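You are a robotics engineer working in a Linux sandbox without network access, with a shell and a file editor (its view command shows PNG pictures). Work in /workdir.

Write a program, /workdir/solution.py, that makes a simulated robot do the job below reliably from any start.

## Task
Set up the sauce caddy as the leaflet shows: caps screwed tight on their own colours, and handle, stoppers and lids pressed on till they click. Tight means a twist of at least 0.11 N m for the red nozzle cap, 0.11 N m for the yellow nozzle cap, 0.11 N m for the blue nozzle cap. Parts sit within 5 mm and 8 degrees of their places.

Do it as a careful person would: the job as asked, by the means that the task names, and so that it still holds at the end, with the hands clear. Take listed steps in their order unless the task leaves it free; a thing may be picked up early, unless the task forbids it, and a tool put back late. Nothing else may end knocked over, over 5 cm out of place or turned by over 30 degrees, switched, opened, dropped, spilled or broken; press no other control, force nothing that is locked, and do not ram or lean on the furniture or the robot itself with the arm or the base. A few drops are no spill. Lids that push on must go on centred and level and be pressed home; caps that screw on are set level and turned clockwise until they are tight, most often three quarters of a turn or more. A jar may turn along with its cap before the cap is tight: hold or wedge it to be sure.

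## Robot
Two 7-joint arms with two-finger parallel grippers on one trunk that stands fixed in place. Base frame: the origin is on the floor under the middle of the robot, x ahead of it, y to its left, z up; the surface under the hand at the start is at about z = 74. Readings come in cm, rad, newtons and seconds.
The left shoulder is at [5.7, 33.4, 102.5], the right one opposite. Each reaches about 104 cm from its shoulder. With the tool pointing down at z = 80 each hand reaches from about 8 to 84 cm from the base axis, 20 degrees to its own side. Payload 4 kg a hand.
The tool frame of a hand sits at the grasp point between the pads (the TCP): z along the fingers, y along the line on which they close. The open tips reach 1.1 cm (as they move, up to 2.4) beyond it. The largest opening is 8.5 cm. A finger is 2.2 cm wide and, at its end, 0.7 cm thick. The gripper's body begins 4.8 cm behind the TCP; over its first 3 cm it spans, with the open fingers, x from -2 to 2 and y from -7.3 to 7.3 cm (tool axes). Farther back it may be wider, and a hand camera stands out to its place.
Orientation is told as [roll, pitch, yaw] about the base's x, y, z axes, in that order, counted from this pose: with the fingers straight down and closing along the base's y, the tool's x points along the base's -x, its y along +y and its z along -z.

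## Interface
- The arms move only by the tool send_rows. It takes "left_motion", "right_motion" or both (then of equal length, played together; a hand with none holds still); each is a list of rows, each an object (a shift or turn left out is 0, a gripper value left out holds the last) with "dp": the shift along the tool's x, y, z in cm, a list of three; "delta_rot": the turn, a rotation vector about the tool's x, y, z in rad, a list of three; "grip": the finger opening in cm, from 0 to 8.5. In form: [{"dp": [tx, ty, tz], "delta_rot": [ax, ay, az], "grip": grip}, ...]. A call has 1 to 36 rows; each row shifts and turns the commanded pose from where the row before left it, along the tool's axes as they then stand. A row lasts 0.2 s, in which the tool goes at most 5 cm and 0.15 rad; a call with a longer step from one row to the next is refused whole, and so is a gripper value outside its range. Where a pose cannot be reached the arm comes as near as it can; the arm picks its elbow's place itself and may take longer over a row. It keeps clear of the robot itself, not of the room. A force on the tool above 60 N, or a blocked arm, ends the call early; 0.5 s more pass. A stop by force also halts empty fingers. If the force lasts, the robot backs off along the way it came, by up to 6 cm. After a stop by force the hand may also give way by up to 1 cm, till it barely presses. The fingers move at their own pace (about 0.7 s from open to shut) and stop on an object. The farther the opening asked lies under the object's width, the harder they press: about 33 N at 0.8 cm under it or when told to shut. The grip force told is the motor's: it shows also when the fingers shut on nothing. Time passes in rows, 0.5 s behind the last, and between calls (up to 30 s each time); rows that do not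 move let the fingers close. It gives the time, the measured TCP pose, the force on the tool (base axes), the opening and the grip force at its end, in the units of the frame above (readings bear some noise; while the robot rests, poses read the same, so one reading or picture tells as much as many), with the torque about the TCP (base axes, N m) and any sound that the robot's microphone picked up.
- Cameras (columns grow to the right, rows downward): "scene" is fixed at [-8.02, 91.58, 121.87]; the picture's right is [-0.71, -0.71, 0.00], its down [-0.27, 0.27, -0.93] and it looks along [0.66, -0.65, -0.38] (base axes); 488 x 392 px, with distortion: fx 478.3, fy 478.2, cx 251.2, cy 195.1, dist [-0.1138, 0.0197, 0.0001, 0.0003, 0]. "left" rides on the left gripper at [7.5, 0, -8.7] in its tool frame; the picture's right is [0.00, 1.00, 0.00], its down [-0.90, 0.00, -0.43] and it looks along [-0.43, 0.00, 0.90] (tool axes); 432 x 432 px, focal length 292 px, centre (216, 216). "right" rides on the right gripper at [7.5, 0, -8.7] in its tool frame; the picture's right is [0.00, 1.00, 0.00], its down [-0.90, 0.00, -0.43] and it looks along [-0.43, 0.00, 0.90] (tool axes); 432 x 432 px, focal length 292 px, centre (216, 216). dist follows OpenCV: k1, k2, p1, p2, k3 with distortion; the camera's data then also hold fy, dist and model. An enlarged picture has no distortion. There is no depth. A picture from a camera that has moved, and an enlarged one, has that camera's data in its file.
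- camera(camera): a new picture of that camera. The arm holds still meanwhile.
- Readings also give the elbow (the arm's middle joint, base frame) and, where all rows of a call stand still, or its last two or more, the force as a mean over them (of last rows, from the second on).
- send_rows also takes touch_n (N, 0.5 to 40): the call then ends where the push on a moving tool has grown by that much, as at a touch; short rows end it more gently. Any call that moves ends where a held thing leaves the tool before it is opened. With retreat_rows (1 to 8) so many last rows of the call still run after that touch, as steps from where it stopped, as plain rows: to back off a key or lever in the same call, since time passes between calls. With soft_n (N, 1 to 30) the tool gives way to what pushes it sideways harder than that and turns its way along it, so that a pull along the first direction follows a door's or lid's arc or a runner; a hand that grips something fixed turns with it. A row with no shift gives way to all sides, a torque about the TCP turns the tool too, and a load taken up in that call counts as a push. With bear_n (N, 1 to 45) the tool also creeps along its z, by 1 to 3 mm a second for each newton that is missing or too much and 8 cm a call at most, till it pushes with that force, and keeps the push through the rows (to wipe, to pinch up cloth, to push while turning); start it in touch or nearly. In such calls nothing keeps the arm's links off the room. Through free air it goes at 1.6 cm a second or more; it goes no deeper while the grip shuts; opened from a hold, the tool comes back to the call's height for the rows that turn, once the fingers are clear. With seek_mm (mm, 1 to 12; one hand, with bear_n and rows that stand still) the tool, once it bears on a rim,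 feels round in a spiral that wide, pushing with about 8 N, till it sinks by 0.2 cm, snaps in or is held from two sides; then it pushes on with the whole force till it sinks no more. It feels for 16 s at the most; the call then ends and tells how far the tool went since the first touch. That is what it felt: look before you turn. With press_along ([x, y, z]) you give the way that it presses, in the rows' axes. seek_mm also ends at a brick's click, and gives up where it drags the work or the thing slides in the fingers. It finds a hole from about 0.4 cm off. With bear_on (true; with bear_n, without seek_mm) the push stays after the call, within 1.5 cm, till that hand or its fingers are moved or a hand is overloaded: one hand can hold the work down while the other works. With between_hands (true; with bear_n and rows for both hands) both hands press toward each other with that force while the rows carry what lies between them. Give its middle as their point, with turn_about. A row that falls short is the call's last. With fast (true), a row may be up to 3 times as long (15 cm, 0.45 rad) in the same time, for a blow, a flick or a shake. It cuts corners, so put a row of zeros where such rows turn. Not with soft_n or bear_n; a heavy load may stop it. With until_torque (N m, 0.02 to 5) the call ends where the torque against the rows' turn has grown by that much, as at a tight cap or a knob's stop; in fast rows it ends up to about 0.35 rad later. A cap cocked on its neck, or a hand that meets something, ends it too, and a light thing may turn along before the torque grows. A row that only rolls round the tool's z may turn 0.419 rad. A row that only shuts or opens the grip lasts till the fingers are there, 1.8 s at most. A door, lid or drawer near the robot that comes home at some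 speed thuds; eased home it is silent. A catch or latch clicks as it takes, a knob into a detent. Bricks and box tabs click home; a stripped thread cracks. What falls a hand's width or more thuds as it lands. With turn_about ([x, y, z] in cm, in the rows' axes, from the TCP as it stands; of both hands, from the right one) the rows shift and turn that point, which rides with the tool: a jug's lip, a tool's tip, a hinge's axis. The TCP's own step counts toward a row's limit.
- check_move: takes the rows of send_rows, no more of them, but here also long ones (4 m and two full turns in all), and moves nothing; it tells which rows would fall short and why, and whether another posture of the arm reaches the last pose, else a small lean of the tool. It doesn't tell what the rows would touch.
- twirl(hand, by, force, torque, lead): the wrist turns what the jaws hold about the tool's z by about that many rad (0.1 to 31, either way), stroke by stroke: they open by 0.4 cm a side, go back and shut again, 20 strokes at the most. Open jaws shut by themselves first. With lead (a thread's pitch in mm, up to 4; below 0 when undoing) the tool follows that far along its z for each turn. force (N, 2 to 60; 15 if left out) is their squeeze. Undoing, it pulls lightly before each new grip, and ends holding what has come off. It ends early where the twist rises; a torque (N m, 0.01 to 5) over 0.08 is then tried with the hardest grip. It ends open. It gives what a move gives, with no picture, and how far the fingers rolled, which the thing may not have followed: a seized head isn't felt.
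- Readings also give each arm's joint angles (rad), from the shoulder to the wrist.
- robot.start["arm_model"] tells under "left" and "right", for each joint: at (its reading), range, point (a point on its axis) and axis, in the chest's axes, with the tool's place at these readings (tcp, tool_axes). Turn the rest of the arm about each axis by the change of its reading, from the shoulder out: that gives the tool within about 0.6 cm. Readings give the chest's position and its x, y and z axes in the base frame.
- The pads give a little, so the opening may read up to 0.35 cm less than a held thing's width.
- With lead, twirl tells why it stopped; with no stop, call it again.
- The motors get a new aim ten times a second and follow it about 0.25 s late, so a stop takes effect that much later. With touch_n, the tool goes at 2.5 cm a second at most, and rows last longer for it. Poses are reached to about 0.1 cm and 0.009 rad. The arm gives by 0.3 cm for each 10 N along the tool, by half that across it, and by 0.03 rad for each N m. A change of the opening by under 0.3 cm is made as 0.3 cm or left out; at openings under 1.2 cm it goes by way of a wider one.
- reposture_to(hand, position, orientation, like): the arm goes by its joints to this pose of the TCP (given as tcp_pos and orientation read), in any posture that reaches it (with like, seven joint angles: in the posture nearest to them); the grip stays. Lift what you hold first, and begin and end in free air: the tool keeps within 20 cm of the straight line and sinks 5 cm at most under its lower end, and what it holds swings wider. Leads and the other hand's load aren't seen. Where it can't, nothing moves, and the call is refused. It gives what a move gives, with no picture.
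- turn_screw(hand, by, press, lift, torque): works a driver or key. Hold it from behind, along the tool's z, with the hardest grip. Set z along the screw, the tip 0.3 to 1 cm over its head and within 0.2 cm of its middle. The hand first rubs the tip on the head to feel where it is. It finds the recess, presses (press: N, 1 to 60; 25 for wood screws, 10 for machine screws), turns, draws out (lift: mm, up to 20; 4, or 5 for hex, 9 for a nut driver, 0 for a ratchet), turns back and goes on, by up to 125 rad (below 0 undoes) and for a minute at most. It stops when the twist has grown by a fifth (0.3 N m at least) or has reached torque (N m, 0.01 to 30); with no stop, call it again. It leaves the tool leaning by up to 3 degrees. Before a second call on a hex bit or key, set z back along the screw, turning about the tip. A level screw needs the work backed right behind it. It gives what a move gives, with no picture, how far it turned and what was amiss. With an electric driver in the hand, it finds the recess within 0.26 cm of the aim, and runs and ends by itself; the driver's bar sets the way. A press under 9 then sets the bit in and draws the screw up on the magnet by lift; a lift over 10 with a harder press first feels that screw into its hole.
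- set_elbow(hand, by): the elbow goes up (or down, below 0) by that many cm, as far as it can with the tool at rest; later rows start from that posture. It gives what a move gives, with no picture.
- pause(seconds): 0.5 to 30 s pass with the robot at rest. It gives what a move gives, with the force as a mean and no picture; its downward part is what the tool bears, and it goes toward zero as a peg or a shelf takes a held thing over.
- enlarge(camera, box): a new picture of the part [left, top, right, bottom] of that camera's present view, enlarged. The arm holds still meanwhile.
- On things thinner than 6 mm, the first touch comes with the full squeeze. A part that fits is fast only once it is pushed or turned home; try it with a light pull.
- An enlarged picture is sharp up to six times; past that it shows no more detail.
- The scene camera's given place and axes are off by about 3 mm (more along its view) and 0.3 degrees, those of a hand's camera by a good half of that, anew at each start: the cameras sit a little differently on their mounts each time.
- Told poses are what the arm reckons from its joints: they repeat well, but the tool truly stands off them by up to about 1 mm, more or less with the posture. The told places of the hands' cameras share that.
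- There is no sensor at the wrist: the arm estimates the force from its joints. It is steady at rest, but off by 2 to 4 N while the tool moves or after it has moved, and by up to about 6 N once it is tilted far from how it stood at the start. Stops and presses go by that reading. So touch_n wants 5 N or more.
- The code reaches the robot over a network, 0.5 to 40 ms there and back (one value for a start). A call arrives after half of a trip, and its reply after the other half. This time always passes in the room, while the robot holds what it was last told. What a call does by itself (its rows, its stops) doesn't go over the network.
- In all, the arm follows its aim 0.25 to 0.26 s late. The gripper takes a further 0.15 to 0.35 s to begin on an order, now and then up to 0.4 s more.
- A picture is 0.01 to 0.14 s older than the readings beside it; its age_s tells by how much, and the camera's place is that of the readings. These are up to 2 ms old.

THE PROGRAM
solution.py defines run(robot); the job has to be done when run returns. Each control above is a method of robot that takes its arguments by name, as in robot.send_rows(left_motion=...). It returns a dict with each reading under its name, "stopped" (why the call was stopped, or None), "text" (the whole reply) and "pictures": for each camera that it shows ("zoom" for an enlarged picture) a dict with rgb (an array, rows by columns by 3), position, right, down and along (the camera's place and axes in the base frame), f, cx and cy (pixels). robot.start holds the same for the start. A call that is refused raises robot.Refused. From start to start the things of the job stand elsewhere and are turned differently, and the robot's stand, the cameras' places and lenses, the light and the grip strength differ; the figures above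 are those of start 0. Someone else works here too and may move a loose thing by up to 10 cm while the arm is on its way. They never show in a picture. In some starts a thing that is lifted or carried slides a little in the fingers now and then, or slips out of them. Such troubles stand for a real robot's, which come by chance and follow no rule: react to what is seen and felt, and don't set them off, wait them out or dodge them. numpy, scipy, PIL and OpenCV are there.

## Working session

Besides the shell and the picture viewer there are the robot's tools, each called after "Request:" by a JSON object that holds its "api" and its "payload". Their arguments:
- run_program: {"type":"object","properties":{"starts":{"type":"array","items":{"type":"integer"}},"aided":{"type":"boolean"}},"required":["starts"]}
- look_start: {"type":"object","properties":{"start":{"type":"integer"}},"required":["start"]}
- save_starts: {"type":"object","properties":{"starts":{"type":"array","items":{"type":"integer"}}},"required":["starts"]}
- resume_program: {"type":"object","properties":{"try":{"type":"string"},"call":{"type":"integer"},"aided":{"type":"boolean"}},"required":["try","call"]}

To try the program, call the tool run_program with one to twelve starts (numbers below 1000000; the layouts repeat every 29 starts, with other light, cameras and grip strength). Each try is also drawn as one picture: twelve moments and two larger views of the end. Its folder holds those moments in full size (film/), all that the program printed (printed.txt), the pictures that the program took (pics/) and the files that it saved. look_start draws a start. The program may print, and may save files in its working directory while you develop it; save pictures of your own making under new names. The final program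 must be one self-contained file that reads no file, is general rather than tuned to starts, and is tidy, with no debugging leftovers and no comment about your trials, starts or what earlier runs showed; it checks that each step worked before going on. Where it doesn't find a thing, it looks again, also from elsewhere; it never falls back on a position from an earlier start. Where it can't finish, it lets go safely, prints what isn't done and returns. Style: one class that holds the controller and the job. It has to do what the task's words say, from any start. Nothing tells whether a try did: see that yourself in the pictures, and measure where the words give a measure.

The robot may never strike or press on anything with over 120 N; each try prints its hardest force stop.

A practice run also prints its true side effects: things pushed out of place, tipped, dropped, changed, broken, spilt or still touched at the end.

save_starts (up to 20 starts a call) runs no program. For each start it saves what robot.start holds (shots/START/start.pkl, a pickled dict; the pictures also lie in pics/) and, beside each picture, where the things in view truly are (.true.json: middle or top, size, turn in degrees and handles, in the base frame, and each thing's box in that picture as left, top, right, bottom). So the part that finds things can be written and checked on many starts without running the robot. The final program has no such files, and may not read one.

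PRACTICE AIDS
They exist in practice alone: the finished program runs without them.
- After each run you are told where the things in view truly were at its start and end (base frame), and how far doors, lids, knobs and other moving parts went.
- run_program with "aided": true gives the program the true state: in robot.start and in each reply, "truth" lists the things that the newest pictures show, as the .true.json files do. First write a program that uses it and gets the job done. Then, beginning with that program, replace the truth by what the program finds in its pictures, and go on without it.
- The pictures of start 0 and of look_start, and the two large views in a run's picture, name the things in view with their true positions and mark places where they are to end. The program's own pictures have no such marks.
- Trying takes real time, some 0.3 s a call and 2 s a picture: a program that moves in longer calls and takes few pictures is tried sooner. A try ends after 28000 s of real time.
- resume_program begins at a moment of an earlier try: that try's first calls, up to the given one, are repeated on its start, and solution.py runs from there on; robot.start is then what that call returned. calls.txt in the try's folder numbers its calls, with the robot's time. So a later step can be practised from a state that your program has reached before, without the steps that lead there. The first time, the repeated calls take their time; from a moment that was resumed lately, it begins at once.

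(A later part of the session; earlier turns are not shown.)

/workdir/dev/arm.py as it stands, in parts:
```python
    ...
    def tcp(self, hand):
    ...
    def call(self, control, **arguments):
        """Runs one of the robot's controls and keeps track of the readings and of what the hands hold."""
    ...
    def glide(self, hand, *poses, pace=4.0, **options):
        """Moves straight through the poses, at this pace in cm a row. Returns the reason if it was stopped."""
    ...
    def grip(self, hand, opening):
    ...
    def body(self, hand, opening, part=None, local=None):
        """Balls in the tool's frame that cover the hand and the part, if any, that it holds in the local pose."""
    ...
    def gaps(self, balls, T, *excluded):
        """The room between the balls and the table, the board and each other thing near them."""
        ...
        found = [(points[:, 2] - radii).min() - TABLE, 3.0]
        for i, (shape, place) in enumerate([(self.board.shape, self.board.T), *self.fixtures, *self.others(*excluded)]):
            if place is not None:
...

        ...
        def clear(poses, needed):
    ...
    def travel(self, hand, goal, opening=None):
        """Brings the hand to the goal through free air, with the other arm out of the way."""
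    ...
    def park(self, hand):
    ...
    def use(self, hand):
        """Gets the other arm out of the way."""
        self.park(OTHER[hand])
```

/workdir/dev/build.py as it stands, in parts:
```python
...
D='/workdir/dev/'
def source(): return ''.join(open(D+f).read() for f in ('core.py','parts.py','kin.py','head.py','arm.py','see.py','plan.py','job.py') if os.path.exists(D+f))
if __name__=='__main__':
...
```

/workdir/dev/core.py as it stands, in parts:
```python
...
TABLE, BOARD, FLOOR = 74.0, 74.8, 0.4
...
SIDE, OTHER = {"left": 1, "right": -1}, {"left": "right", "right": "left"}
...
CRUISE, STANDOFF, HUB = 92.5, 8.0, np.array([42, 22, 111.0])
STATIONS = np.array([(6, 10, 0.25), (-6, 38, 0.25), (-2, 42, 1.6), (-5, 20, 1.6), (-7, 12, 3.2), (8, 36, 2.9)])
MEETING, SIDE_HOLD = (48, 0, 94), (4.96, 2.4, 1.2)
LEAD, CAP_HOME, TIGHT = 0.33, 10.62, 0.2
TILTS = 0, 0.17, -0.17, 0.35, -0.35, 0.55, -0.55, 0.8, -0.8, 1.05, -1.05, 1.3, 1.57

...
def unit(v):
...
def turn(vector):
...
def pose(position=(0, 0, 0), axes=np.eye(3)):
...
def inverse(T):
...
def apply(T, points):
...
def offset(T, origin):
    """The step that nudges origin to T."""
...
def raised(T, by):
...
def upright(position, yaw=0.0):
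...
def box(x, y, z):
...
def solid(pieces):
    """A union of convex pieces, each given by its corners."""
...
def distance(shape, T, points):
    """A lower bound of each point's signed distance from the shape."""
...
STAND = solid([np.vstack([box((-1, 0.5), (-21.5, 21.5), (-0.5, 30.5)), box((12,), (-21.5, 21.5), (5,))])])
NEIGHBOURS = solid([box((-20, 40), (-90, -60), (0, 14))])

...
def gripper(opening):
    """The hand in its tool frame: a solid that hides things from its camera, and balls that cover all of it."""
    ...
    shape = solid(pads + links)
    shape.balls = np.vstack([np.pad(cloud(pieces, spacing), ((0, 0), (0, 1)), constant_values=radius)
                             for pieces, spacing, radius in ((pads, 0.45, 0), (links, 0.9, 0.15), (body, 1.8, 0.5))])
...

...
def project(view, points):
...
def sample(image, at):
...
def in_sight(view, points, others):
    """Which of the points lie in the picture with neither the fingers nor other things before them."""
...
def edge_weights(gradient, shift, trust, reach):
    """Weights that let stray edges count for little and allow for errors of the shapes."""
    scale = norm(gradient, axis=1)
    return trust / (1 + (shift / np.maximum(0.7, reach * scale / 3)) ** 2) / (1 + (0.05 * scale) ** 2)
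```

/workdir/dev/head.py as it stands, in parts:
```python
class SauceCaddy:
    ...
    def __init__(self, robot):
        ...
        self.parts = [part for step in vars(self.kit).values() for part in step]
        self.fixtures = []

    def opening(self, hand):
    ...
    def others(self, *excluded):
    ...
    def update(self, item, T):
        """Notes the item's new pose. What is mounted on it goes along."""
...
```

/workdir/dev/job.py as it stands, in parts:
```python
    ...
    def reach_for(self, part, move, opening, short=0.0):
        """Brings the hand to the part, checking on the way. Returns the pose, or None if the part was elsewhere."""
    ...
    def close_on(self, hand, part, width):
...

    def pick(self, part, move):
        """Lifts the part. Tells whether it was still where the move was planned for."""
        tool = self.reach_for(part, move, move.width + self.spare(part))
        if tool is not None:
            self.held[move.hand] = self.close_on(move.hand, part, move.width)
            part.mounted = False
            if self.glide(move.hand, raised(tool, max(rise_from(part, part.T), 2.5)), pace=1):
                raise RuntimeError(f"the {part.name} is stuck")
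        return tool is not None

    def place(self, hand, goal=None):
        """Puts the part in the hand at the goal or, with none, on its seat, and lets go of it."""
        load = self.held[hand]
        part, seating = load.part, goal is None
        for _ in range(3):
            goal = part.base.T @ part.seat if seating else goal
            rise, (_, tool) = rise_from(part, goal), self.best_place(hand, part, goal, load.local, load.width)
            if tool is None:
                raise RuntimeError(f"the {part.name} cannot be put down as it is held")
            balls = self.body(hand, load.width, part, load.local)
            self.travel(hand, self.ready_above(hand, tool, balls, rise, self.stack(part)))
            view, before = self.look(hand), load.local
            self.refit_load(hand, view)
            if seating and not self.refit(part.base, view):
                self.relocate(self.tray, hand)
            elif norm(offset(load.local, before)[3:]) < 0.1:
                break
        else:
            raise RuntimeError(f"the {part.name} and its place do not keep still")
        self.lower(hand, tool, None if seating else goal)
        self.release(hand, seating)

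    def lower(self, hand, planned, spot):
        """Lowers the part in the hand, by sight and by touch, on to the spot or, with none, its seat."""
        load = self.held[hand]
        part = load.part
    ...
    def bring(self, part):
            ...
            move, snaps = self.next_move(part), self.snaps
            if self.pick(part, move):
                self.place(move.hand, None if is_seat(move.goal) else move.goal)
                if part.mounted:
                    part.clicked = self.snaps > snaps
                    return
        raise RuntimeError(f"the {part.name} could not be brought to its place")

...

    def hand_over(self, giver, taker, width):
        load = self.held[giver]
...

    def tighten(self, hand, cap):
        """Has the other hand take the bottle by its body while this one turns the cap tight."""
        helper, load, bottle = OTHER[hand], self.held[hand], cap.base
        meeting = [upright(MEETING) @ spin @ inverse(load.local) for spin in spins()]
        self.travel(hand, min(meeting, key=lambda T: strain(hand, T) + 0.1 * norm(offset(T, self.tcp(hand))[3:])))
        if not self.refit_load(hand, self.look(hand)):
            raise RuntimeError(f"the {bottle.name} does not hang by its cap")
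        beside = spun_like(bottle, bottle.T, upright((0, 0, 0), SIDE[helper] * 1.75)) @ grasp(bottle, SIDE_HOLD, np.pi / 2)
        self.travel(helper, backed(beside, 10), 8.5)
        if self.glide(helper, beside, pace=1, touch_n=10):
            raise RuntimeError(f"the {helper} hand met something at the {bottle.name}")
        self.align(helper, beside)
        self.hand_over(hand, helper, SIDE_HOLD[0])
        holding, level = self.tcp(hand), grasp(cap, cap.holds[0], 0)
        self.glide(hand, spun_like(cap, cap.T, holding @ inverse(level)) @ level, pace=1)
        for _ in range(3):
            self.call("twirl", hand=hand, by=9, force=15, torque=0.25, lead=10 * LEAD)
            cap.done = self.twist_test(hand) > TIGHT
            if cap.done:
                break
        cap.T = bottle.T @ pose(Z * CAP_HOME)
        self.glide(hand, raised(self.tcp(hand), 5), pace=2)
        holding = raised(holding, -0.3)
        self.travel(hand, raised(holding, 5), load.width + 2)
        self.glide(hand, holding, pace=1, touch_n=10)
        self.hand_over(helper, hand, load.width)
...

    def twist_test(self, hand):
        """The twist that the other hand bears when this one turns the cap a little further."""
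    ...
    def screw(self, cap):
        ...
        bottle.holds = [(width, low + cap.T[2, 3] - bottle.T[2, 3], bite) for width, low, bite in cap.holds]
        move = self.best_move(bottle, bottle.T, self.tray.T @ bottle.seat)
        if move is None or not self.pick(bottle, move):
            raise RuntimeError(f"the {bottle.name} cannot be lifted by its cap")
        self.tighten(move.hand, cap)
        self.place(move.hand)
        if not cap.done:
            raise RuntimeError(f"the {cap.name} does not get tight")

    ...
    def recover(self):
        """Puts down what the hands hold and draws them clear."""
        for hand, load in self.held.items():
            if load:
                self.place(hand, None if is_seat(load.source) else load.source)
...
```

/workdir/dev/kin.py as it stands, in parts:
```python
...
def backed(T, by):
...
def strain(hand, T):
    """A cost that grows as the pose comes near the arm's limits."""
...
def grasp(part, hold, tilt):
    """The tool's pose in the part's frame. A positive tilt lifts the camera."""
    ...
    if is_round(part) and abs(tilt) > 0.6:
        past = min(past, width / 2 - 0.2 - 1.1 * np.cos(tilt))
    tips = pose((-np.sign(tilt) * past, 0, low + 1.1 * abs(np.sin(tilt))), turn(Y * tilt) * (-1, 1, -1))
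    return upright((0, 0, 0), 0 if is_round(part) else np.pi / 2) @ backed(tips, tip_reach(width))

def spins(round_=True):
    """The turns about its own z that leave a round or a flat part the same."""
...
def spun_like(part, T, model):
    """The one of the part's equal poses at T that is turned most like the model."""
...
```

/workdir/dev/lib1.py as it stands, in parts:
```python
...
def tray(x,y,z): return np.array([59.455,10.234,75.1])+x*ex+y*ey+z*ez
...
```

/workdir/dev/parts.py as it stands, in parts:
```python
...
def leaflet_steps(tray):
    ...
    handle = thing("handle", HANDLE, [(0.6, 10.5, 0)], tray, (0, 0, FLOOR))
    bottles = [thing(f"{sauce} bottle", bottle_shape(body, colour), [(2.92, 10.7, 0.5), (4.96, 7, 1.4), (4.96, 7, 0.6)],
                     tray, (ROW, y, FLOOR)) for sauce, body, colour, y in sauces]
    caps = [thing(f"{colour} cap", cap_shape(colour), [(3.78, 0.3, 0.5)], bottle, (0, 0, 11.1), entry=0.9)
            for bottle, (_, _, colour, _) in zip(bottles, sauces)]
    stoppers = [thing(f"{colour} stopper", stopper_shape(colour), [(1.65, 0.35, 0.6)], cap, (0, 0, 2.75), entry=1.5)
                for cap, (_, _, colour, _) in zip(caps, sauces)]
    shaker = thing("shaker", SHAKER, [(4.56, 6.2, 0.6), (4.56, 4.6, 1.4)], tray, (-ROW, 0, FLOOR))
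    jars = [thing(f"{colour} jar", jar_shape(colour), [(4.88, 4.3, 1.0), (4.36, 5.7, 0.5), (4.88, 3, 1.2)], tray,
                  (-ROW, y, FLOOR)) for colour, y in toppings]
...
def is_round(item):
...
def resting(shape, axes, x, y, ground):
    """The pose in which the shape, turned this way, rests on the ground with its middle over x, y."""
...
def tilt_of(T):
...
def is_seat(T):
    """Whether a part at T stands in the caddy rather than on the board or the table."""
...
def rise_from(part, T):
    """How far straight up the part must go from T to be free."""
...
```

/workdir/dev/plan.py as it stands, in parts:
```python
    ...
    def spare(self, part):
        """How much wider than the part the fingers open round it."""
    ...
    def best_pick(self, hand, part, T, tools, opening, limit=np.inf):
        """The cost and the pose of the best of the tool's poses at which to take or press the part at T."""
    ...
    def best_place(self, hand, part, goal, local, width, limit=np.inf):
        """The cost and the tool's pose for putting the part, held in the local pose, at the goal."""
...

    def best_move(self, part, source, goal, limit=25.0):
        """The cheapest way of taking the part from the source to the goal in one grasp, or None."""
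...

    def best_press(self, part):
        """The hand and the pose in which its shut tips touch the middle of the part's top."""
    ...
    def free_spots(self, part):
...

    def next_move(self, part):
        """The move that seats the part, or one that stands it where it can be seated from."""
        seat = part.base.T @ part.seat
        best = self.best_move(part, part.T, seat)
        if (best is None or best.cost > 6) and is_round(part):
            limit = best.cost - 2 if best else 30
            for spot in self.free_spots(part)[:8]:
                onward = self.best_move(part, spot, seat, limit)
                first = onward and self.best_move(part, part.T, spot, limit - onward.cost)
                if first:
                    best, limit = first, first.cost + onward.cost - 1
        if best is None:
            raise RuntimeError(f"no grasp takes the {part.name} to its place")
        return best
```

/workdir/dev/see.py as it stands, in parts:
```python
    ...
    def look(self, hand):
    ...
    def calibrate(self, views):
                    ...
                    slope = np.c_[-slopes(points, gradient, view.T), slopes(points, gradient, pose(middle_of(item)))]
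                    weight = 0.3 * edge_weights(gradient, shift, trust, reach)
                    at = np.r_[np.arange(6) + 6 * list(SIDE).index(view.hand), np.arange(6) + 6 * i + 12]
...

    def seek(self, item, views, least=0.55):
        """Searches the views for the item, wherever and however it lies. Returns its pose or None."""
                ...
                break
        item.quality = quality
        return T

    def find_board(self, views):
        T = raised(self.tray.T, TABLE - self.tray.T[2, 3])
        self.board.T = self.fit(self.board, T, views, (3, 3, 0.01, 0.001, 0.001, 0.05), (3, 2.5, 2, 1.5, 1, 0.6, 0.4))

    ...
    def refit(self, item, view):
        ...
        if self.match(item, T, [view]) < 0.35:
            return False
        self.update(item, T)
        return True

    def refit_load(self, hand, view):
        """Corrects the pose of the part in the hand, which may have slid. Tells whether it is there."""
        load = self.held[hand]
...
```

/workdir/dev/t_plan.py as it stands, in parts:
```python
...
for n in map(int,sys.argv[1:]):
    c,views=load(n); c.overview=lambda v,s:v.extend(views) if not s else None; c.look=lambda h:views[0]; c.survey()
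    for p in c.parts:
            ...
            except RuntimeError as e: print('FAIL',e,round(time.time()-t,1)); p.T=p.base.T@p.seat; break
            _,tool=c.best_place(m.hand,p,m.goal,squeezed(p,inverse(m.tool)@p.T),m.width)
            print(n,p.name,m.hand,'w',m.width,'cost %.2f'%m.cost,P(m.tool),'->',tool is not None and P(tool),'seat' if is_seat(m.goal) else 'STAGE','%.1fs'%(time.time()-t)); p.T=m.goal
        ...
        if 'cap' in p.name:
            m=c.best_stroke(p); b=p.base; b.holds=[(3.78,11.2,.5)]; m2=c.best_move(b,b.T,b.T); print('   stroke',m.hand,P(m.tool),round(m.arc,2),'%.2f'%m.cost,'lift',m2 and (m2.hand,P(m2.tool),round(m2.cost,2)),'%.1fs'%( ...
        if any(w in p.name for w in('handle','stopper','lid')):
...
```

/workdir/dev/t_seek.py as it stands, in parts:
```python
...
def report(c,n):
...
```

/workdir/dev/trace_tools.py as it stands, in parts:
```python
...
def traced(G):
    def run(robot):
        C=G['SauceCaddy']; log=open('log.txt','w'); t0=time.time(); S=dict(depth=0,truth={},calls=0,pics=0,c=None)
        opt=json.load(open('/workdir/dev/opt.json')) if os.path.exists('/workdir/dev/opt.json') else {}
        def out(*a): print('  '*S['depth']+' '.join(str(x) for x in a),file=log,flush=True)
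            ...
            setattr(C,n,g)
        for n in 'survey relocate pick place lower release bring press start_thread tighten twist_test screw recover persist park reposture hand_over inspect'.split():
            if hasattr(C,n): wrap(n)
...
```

View /tmp/b.png

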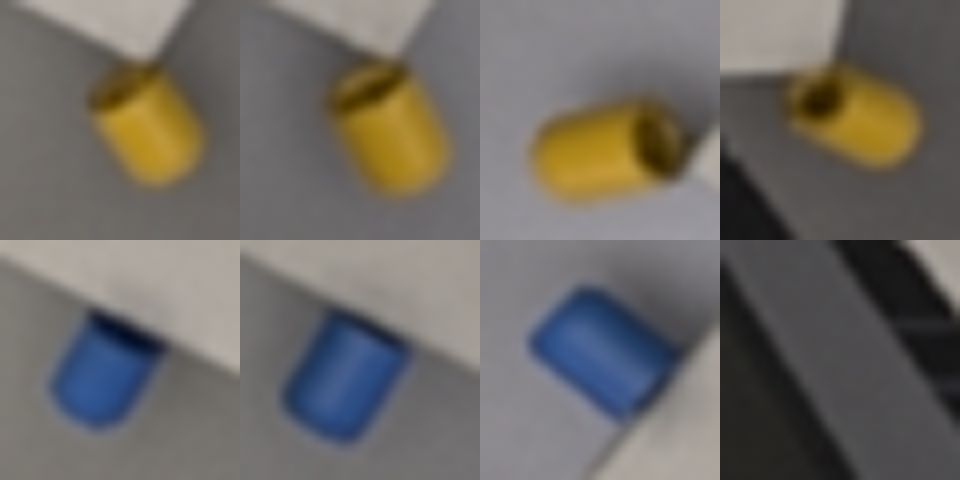

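```bash
cd /workdir; python3 - <<'E'
def sub(f,a,b,n=1):
    s=open('/workdir/dev/'+f).read(); assert a in s,(f,a); open('/workdir/dev/'+f,'w').write(s.replace(a,b))
def between(f,a,b,new):
    s=open('/workdir/dev/'+f).read(); i=s.index(a); j=s.index(b,i) if b else len(s); open('/workdir/dev/'+f,'w').write(s[:i]+new+s[j:])
open('/workdir/dev/ed.py','w').write('''def sub(f,a,b):
    s=open('/workdir/dev/'+f).read(); assert a in s,(f,a); open('/workdir/dev/'+f,'w').write(s.replace(a,b))
def between(f,a,b,new):
    s=open('/workdir/dev/'+f).read(); i=s.index(a); j=s.index(b,i) if b else len(s); open('/workdir/dev/'+f,'w').write(s[:i]+new+s[j:])
''')
sub('core.py','''    """Weights that let stray edges count for little and allow for errors of the shapes."""
    scale = norm(gradient, axis=1)
    return trust / (1 + (shift / np.maximum(0.7, reach * scale / 3)) ** 2) / (1 + (0.05 * scale) ** 2)''','''    """Weights that let stray edges count for little and allow for errors that all points of a view share."""
    scale = norm(gradient, axis=1)
    trust = trust / (1 + (shift / np.maximum(0.7, reach * scale / 3)) ** 2)
    return trust * 20 / (20 + trust.sum()) / (1 + (0.05 * scale) ** 2)''')
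sub('see.py',"weight = 0.3 * edge_weights","weight = edge_weights")
sub('see.py',"(3, 3, 0.01, 0.001, 0.001, 0.05)","(3, 3, 0.002, 0.0001, 0.0001, 0.05)")
sub('core.py',"NEIGHBOURS = solid([box((-20, 40), (-90, -60), (0, 14))])","NEIGHBOURS = solid([box((-20, 8), (-95, -60), (0, 4.5)), box((8, 45), (-95, -58.5), (0, 12))])")
sub('core.py',"MEETING, SIDE_HOLD = (48, 0, 94), (4.96, 2.4, 1.2)\n","MEETING = 48, 0, 97.5\n")
sub('core.py',"TILTS = 0, 0.17, -0.17, 0.35, -0.35, 0.55, -0.55, 0.8, -0.8, 1.05, -1.05, 1.3, 1.57","TILTS = [0] + [sign * tilt for tilt in (0.17, 0.35, 0.55, 0.8, 1.05, 1.3, np.pi / 2, 1.8, 2.05) for sign in (1, -1)]")
sub('core.py','''    shape.balls = np.vstack(''','''    shape.whole = solid(pads + links + body)
    shape.balls = np.vstack(''')
sub('kin.py',"1.1 * np.cos(tilt))\n","1.1 * abs(np.cos(tilt)))\n")
sub('kin.py','''def spins(''','''def grasps(part):
    """The part's grasps in which only the pads touch it, each with its width, its tilt and a cost."""
    for tilt, (rank, hold) in product(TILTS if is_round(part) else TILTS[:9], enumerate(part.holds)):
        tool, balls = grasp(part, hold, tilt), gripper(round(hold[0] + 0.6, 1)).balls
        if (distance(part.shape, inverse(tool), balls[:, :3]) - balls[:, 3]).min() > 0.05:
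            yield Record(tool=tool, width=hold[0], tilt=tilt, cost=0.3 * rank + 0.7 * (tilt != 0),
                         lever=abs(hold[1] + 1.1 - part.shape.middle[2]) * is_round(part))


def meeting(hand, tilt):
    """Where a hand that has taken a part from the side holds it out to the other one."""
    return pose(MEETING, turn(Z * SIDE[hand] * 1.75) @ turn(Y * np.pi / 2) * (-1, 1, -1)) @ upright((0, 0, 0), np.pi * (tilt < 0))


def spins(''')
sub('parts.py',"[(2.92, 10.7, 0.5), (4.96, 7, 1.4), (4.96, 7, 0.6)],\n                     tray,","[(2.92, 10.7, 0.5), (4.96, 7, 1.2), *SIDE_HOLDS],\n                     tray,")
sub('parts.py',"[(1.65, 0.35, 0.6)]","[(1.65, 0.3, 0.6), (1.65, -0.3, 0.6)]")
sub('parts.py',"[(4.56, 6.2, 0.6), (4.56, 4.6, 1.4)]","[(4.56, 6.2, 0.6), (4.56, 4.6, 1.4), (4.56, 2, 1.2)]")
sub('parts.py',"[(4.88, 4.3, 1.0), (4.36, 5.7, 0.5), (4.88, 3, 1.2)]","[(4.88, 4.3, 1.0), (4.36, 5.7, 0.5), (4.88, 3, 1.2), (4.88, 1, 1.2)]")
sub('core.py',"MEETING = 48, 0, 97.5\n","MEETING, SIDE_HOLDS = (48, 0, 97.5), [(4.96, 3.6, 1.2), (4.96, 3.6, 0.6)]\n")
between('plan.py',"    def best_move","    def best_press",'''    def moves(self, part, source, hands, limit):
        """The ways of taking the part at the source, as long as they cost less than limit()."""
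        for way, hand in product(grasps(part), hands):
            cost = way.cost + 0.1 * self.parked[hand] + (way.lever * np.sin(tilt_of(source)) / 2.2) ** 2
            if cost + 2 * (tilt_of(source) - abs(way.tilt)) ** 2 < limit():
                tools = [source @ spin @ way.tool for spin in spins(is_round(part))]
                taking, tool = self.best_pick(hand, part, source, tools, way.width + self.spare(part), limit() - cost)
                if tool is not None:
                    yield Record(hand=hand, width=way.width, tilt=way.tilt, tool=tool, local=inverse(way.tool),
                                 cost=cost + taking)

    def best_move(self, part, source, goals, limit=25.0, hands=SIDE):
        """The cheapest way of taking the part from the source to one of the goals in one grasp, or None."""
        best = None
        for move in self.moves(part, source, hands, lambda: limit):
            for goal in goals:
                if move.cost + 2 * (tilt_of(goal) - abs(move.tilt)) ** 2 < limit:
                    cost, _ = self.best_place(move.hand, part, goal, move.local, move.width, limit - move.cost)
                    if move.cost + cost < limit:
                        limit = move.cost + cost
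                        best = Record(**{**vars(move), "goal": goal, "cost": limit})
        return best

    def best_handover(self, part, seat, limit):
        """The cheapest way of taking the part from the side for the other hand to seat it, or None."""
        sideways = [move for move in self.moves(part, part.T, SIDE, lambda: limit) if abs(move.tilt) > 1.5]
        for move in sorted(sideways, key=lambda move: move.cost + 2 * (move.tilt < 0)):
            offered, balls = meeting(move.hand, move.tilt), self.body(move.hand, move.width, part, move.local)
            if strain(move.hand, offered) < np.inf and self.gaps(balls, offered, part).min() > 1:
                self.partner = [(gripper(round(move.width, 1)).whole, offered)]
                onward = self.best_move(part, offered @ move.local, [seat], limit - move.cost, [OTHER[move.hand]])
                self.partner = []
                if onward:
                    return Record(**{**vars(move), "goal": None, "cost": move.cost + onward.cost})
        return None

''')
between('plan.py',"    def next_move",None,'''    def next_move(self, part):
        """The move that seats the part, or one that readies it for that: by a handover or by way of a free spot."""
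        seat, lying = part.base.T @ part.seat, tilt_of(part.T) > 1
        best = self.best_move(part, part.T, [seat], 9)
        limit = best.cost - 3 if best else 25
        if limit > 2 and is_round(part):
            spots = self.free_spots(part)[:5]
            if lying and part.shape.bound > 3:
                best = self.best_handover(part, seat, limit) or best
                limit = min(limit, best.cost - 1) if best else limit
            elif lying:
                spots += [resting(part.shape, spin[:3, :3] @ turn(Y * np.pi / 2), *spot[:2, 3], BOARD)
                          for spot in spots[:2] for spin in spins()[::9]]
            for spot in spots:
                first = self.best_move(part, part.T, [spot], limit - 1)
                onward = first and self.best_move(part, spot, [seat], limit - first.cost)
                if onward:
                    best, limit = first, first.cost + onward.cost - 2
        if best is None:
            best = self.best_move(part, part.T, [seat])
        if best is None:
            raise RuntimeError(f"no grasp takes the {part.name} to its place")
        return best
''')
sub('arm.py',"*self.fixtures, *self.others(*excluded)]):","*self.fixtures, *self.partner,\n                                            *self.others(*excluded)]):")
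sub('head.py',"self.fixtures = []","self.fixtures, self.partner = [], []")
sub('arm.py','''        """Gets the other arm out of the way."""
        self.park(OTHER[hand])''','''        """Gets the other arm out of the way, unless it holds something."""
        if not self.held[OTHER[hand]]:
            self.park(OTHER[hand])''')
sub('see.py','''            return False
        self.update(item, T)
        return True''','''            return False
        self.update(item, T)
        for hand, load in self.held.items():
            if load and load.part is item:
                load.local = inverse(self.tcp(hand)) @ T
        return True''')
sub('see.py','''    def seek(self''','''    def right_way_round(self, item, T, views):
        """The pose of a stopper, turned over if the dark hole shows at the end that should be shut."""
        ends, darkness = apply(T, [(0, 0, 0), 2 * item.shape.middle]), [0.0, 0.0]
        flank = apply(T, item.shape.middle)
        for view, (i, end) in product(views, enumerate(ends)):
            eye = view.T[:3, 3]
            points = np.array([end + 0.15 * Z, flank + 0.8 * unit(np.cross(np.cross(T[:3, 2], eye - flank), T[:3, 2]))])
            facing = unit(end - flank) @ unit(eye - end)
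            if facing > 0.2 and in_sight(view, points, self.others(item)).all():
                face, side = sample(view.image, project(view, points)[None]).max(2)[0]
                darkness[i] += facing * (0.6 - min(face / max(side, 0.01), 1.2))
        frame = pose(flank, T[:3, :3])
        return T if darkness[0] >= darkness[1] else frame @ pose(axes=turn(Y * np.pi)) @ inverse(frame) @ T

    def seek(self''')
sub('see.py','''        item.quality = quality
        return T
''','''        item.quality = quality
        if T is not None and shape.bound < 2:
            T = self.settled(item, self.right_way_round(item, T, views))
        return T
''')
between('job.py',"    def pick(","    def place(",'''    def pick(self, part, move):
        """Lifts the part or takes it from the other hand. Tells whether it was where the move was planned for."""
        hand, giver = move.hand, OTHER[move.hand]
        tool = self.reach_for(part, move, move.width + self.spare(part))
        if tool is None:
            return False
        load = self.close_on(hand, part, move.width)
        if self.held[giver]:
            self.hand_over(giver, load)
            self.glide(giver, backed(self.tcp(giver), 10), pace=2)
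            self.partner = [(gripper(round(self.opening(hand), 1)).whole, self.tcp(hand))]
            self.park(giver)
            self.partner = []
        else:
            self.held[hand], part.mounted = load, False
            if self.glide(hand, raised(tool, max(rise_from(part, part.T), 2.5)), pace=1):
                raise RuntimeError(f"the {part.name} is stuck")
        return True

    def hand_over(self, giver, load):
        """Leaves the load to the other hand, which has closed on it."""
        given, self.held[giver] = self.held[giver], None
        self.held[OTHER[giver]], load.source = load, given.source
        self.grip(giver, given.width + 2.5)

    def take_over(self, hand, part):
        """Has this hand take the part that the other one holds out, and seat it."""
        giver = OTHER[hand]
        self.partner = [(gripper(round(self.opening(giver), 1)).whole, self.tcp(giver))]
        move = self.best_move(part, part.T, [part.base.T @ part.seat], hands=[hand])
        if move is None or not self.pick(part, move):
            raise RuntimeError(f"the {hand} hand cannot take the {part.name} over")
        self.place(hand)

''')
sub('job.py','''            if self.pick(part, move):
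                self.place(move.hand, None if is_seat(move.goal) else move.goal)
                if part.mounted:
                    part.clicked = self.snaps > snaps
                    return
''','''            if not self.pick(part, move):
                continue
            if move.goal is None:
                self.travel(move.hand, meeting(move.hand, move.tilt))
                self.refit_load(move.hand, self.look(move.hand))
                self.take_over(OTHER[move.hand], part)
            else:
                self.place(move.hand, None if is_seat(move.goal) else move.goal)
            if part.mounted:
                part.clicked = self.snaps > snaps
                return
''')
between('job.py',"    def hand_over(self, giver, taker","    def twist_test",'''    def tighten(self, hand, cap):
        """Has the other hand take the bottle by its body while this one turns the cap tight."""
        helper, load, bottle = OTHER[hand], self.held[hand], cap.base
        side = grasp(bottle, SIDE_HOLDS[0], np.pi / 2)
        station = meeting(helper, 1) @ inverse(side)
        poses = [station @ spin @ inverse(load.local) for spin in spins()]
        self.travel(hand, min(poses, key=lambda T: strain(hand, T) + 0.1 * norm(offset(T, self.tcp(hand))[3:])))
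        if not self.refit_load(hand, self.look(hand)):
            raise RuntimeError(f"the {bottle.name} does not hang by its cap")
        self.partner = [(gripper(round(self.opening(hand), 1)).whole, self.tcp(hand))]
        move = Record(hand=helper, tool=spun_like(bottle, bottle.T, station) @ side)
        if self.reach_for(bottle, move, 8.5) is None:
            raise RuntimeError(f"the {helper} hand does not see the {bottle.name}")
        self.hand_over(hand, self.close_on(helper, bottle, SIDE_HOLDS[0][0]))
        level = grasp(cap, cap.holds[0], 0)
        self.glide(hand, spun_like(cap, cap.T, self.tcp(hand) @ inverse(level)) @ level, pace=1)
        for _ in range(3):
            self.call("twirl", hand=hand, by=9, force=15, torque=0.25, lead=10 * LEAD)
            cap.done = self.twist_test(hand) > TIGHT
            if cap.done:
                break
        cap.T = bottle.T @ pose(Z * CAP_HOME)
        self.glide(hand, backed(self.tcp(hand), STANDOFF), pace=2)

''')
sub('job.py',"move = self.best_move(bottle, bottle.T, self.tray.T @ bottle.seat)","move = self.best_move(bottle, bottle.T, [self.tray.T @ bottle.seat])")
sub('job.py','''        self.tighten(move.hand, cap)
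        self.place(move.hand)
''','''        self.tighten(move.hand, cap)
        bottle.holds = [(width, low + CAP_HOME, bite) for width, low, bite in cap.holds]
        self.take_over(move.hand, bottle)
''')
sub('job.py','''        """Puts down what the hands hold and draws them clear."""
''','''        """Puts down what the hands hold and draws them clear."""
        self.partner = []
''')
sub('t_plan.py','''            _,tool=c.best_place''','''            if m.goal is None: print(n,p.name,'HANDOVER',m.hand,m.width,m.tilt,'cost %.2f'%m.cost,P(m.tool),'%.1fs'%(time.time()-t)); p.T=p.base.T@p.seat; break
            _,tool=c.best_place''')
sub('t_plan.py',"c.best_move(b,b.T,b.T)","c.best_move(b,b.T,[b.T])")
sub('t_plan.py',"c.survey()","c.survey(); report(c,n)")
sub('trace_tools.py',"hand_over inspect","take_over inspect")
E
python3 dev/build.py;export OMP_NUM_THREADS=1 OPENBLAS_NUM_THREADS=1; (python3 dev/t_plan.py 1 > /tmp/o1 2>&1 &  python3 dev/t_plan.py 15 > /tmp/o2 2>&1; wait); grep -v "press\|stroke" /tmp/o1 /tmp/o2 -h
```

```text
1583 lines
1 tray 0.84 board [-0.02 -0.04  0.01] leaflet 4.32 [11.  33.3 74.7]
left divider q0.79 0.07,-0.04,0.00 t0/0 | right divider q0.57 0.05,-0.08,0.00 t0/0 | handle q0.81 0.12,-0.07,0.00 t0/0 | peanut bottle q0.76 0.07,0.04,0.05 t0/0 | chilli bottle q0.83 -0.01,0.00,0.05 t0/0 | soy bottle q0.72 0.04,-0.00,0.05 t0/0 | yellow cap q0.84 0.03,-0.01,0.00 t0/0 | red cap q0.75 0.02,-0.03,0.00 t0/0 | blue cap q0.89 0.01,0.05,-0.03 t18/19 | yellow stopper q0.92 0.04,-0.05,0.02 t90/90 | red stopper q0.99 0.05,-0.05,0.00 t0/0 | blue stopper q0.82 0.03,0.00,0.20 t0/90 | shaker q0.86 0.04,0.01,0.08 t90/91 | green jar q0.68 0.02,-0.00,0.00 t0/0 | pink jar q0.60 -0.02,-0.01,0.00 t0/0 | green lid q1.00 0.01,-0.06,0.00 t0/0 | pink lid q0.93 -
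1 left divider left w 0.4 cost 1.02 [68.9 -0.3 79.3|t0 y104] -> [53.3 18.4 79.7|t0 y-166] seat 0.2s
1 right divider right w 0.4 cost 0.85 [72.5 -14.9 79.3|t0 y104] -> [54.7 12.6 79.7|t0 y-166] seat 0.1s
1 handle right w 0.6 cost 0.99 [65.4 -9.0 87.7|t0 y105] -> [54.0 15.5 88.1|t0 y104] seat 0.2s
1 peanut bottle left w 2.92 cost 0.25 [53.9 42.9 87.9|t0 y-178] -> [57.0 16.2 88.3|t0 y24] seat 0.6s
1 chilli bottle left w 2.92 cost 0.38 [43.9 46.5 87.9|t0 y80] -> [55.5 22.0 88.3|t0 y-146] seat 1.0s
1 soy bottle left w 2.92 cost 0.35 [63.5 23.1 87.9|t0 y63] -> [58.4 10.5 88.3|t0 y134] seat 0.8s
1 yellow cap left w 3.78 cost 0.88 [56.3 34.8 77.4|t0 y-129] -> [57.0 16.2 88.9|t0 y-156] seat 0.6s
1 red cap left w 3.78 cost 0.78 [46.2 56.5 77.4|t0 y74] -> [55.5 22.0 88.9|t0 y84] seat 0.4s
1 blue cap right w 3.78 cost 1.90 [31.0 30.9 77.4|t16 y147] -> [58.8 10.0 89.1|t20 y124] seat 1.1s
1 yellow stopper left w 1.65 cost 4.58 [58.1 61.8 76.9|t30 y73] -> [55.3 15.1 91.0|t60 y34] seat 1.1s
1 red stopper left w 1.65 cost 5.19 [64.5 15.6 77.7|t10 y-120] -> [55.7 22.2 91.5|t10 y-116] seat 5.4s
1 blue stopper left w 1.65 cost 1.44 [60.0 53.9 77.0|t20 y-173] -> [58.1 9.9 91.5|t20 y64] seat 1.2s
1 shaker HANDOVER right 4.56 -1.5707963267948966 cost 2.13 [61.2 -34.8 77.1|t0 y-76] 3.2s
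1 green jar right w 4.36 cost 2.29 [37.7 18.8 82.9|t10 y126] -> [49.4 20.6 83.3|t10 y-26] seat 3.7s
1 pink jar left w 4.36 cost 1.87 [42.1 -3.6 82.9|t10 y-116] -> [52.3 8.8 83.3|t10 y54] seat 3.4s
1 green lid right w 5.04 cost 2.92 [46.8 -18.7 77.4|t10 y-141] -> [49.4 20.6 83.5|t10 y-26] seat 1.3s
1 pink lid left w 5.04 cost 2.51 [44.1 5.3 77.4|t10 y36] -> [52.3 8.8 83.5|t10 y54] seat 1.5s
15 tray 0.69 board [-0.06 -0.26  0.  ] leaflet 4.89 [13.7 15.  74.7]
left divider q0.76 -0.02,-0.11,0.00 t0/0 | right divider q0.75 -0.10,-0.09,0.00 t0/0 | handle q0.73 -0.06,-0.12,0.00 t0/0 | peanut bottle q0.73 0.10,-0.07,0.18 t90/91 | chilli bottle q0.81 0.06,0.01,0.05 t0/0 | soy bottle q0.68 -0.02,-0.11,0.05 t0/0 | yellow cap q0.71 0.07,-0.05,0.00 t0/0 | red cap q0.84 0.16,0.02,0.00 t0/0 | blue cap q0.85 -0.08,-0.02,0.08 t24/22 | yellow stopper q0.99 0.03,0.01,0.00 t0/0 | red stopper q1.00 -0.01,-0.10,0.00 t0/0 | blue stopper q0.98 0.14,-0.01,0.00 t0/0 | shaker q0.93 -0.09,-0.06,0.00 t0/0 | green jar q0.63 -0.01,-0.08,0.00 t0/0 | pink jar q0.60 -0.06,-0.14,0.00 t0/0 | green lid q0.92 -0.04,-0.01,0.03 t15/14 | pink lid q0.89 -
15 left divider right w 0.4 cost 0.67 [66.3 -37.3 79.3|t0 y83] -> [58.5 -14.2 79.7|t0 y173] seat 0.1s
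15 right divider right w 0.4 cost 0.83 [64.5 -52.2 79.3|t0 y83] -> [57.8 -20.1 79.7|t0 y173] seat 0.0s
15 handle right w 0.6 cost 0.69 [59.9 -44.1 87.7|t0 y84] -> [58.2 -17.1 88.1|t0 y-97] seat 0.1s
15 peanut bottle HANDOVER right 4.96 -2.05 cost 5.64 [82.2 7.2 77.8|t34 y-11] 5.9s
15 chilli bottle right w 2.92 cost 0.69 [45.8 21.1 87.9|t0 y-41] -> [61.9 -11.7 88.3|t0 y-167] seat 0.8s
15 soy bottle right w 2.92 cost 0.31 [67.9 -26.8 87.9|t0 y-101] -> [60.5 -23.4 88.3|t0 y113] seat 0.9s
15 yellow cap right w 3.78 cost 0.88 [53.9 -2.1 77.4|t0 y-123] -> [61.2 -17.5 88.9|t0 y-177] seat 0.7s
15 red cap left w 3.78 cost 2.05 [62.6 23.7 77.6|t20 y-115] -> [61.4 -12.0 89.1|t20 y33] seat 1.2s
15 blue cap right w 3.78 cost 1.34 [41.1 -5.4 77.6|t5 y-176] -> [60.8 -23.9 89.1|t20 y123] seat 1.4s
15 yellow stopper right w 1.65 cost 0.44 [51.9 15.4 77.5|t0 y-169] -> [61.2 -17.5 91.3|t0 y-147] seat 0.6s
15 red stopper right w 1.65 cost 0.33 [47.5 -4.7 77.5|t0 y-66] -> [61.9 -11.7 91.3|t0 y-77] seat 0.5s
15 blue stopper right w 1.65 cost 1.21 [62.4 14.3 77.7|t10 y-9] -> [60.3 -23.1 91.5|t10 y-57] seat 1.2s
15 shaker right w 4.56 cost 0.76 [56.4 -57.2 83.2|t0 y-175] -> [55.1 -16.8 83.6|t0 y173] seat 0.5s
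15 green jar right w 4.36 cost 1.82 [56.4 -31.4 82.9|t10 y-89] -> [55.6 -10.7 83.3|t10 y-47] seat 2.3s
15 pink jar right w 4.36 cost 2.80 [41.2 -27.9 82.9|t10 y-49] -> [54.2 -22.8 83.3|t10 y-147] seat 3.4s
15 green lid right w 5.04 cost 2.60 [37.6 -35.1 77.5|t16 y-180] -> [55.3 -10.3 83.6|t32 y-47] seat 1.0s
15 pink lid right w 5.04 cost 3.44 [46.8 -18.7 77.4|t10 y139] -> [54.2 -22.8 83.5|t10 y-137] seat 1.4s
```

```bash
cd /workdir/dev && wc -l *.py
```

```text
   153 arm.py
     7 build.py
  1582 built.py
   437 core.py
    75 dv.py
     4 ed.py
    37 head.py
   281 job.py
   112 kin.py
    10 layouts.py
    40 lib0.py
    22 lib1.py
    81 parts.py
   183 plan.py
   298 see.py
    10 sheet.py
    44 survey0.py
    21 t_plan.py
    29 t_seek.py
     6 tail.py
    94 trace_tools.py
    23 vis0.py
  3549 total
```

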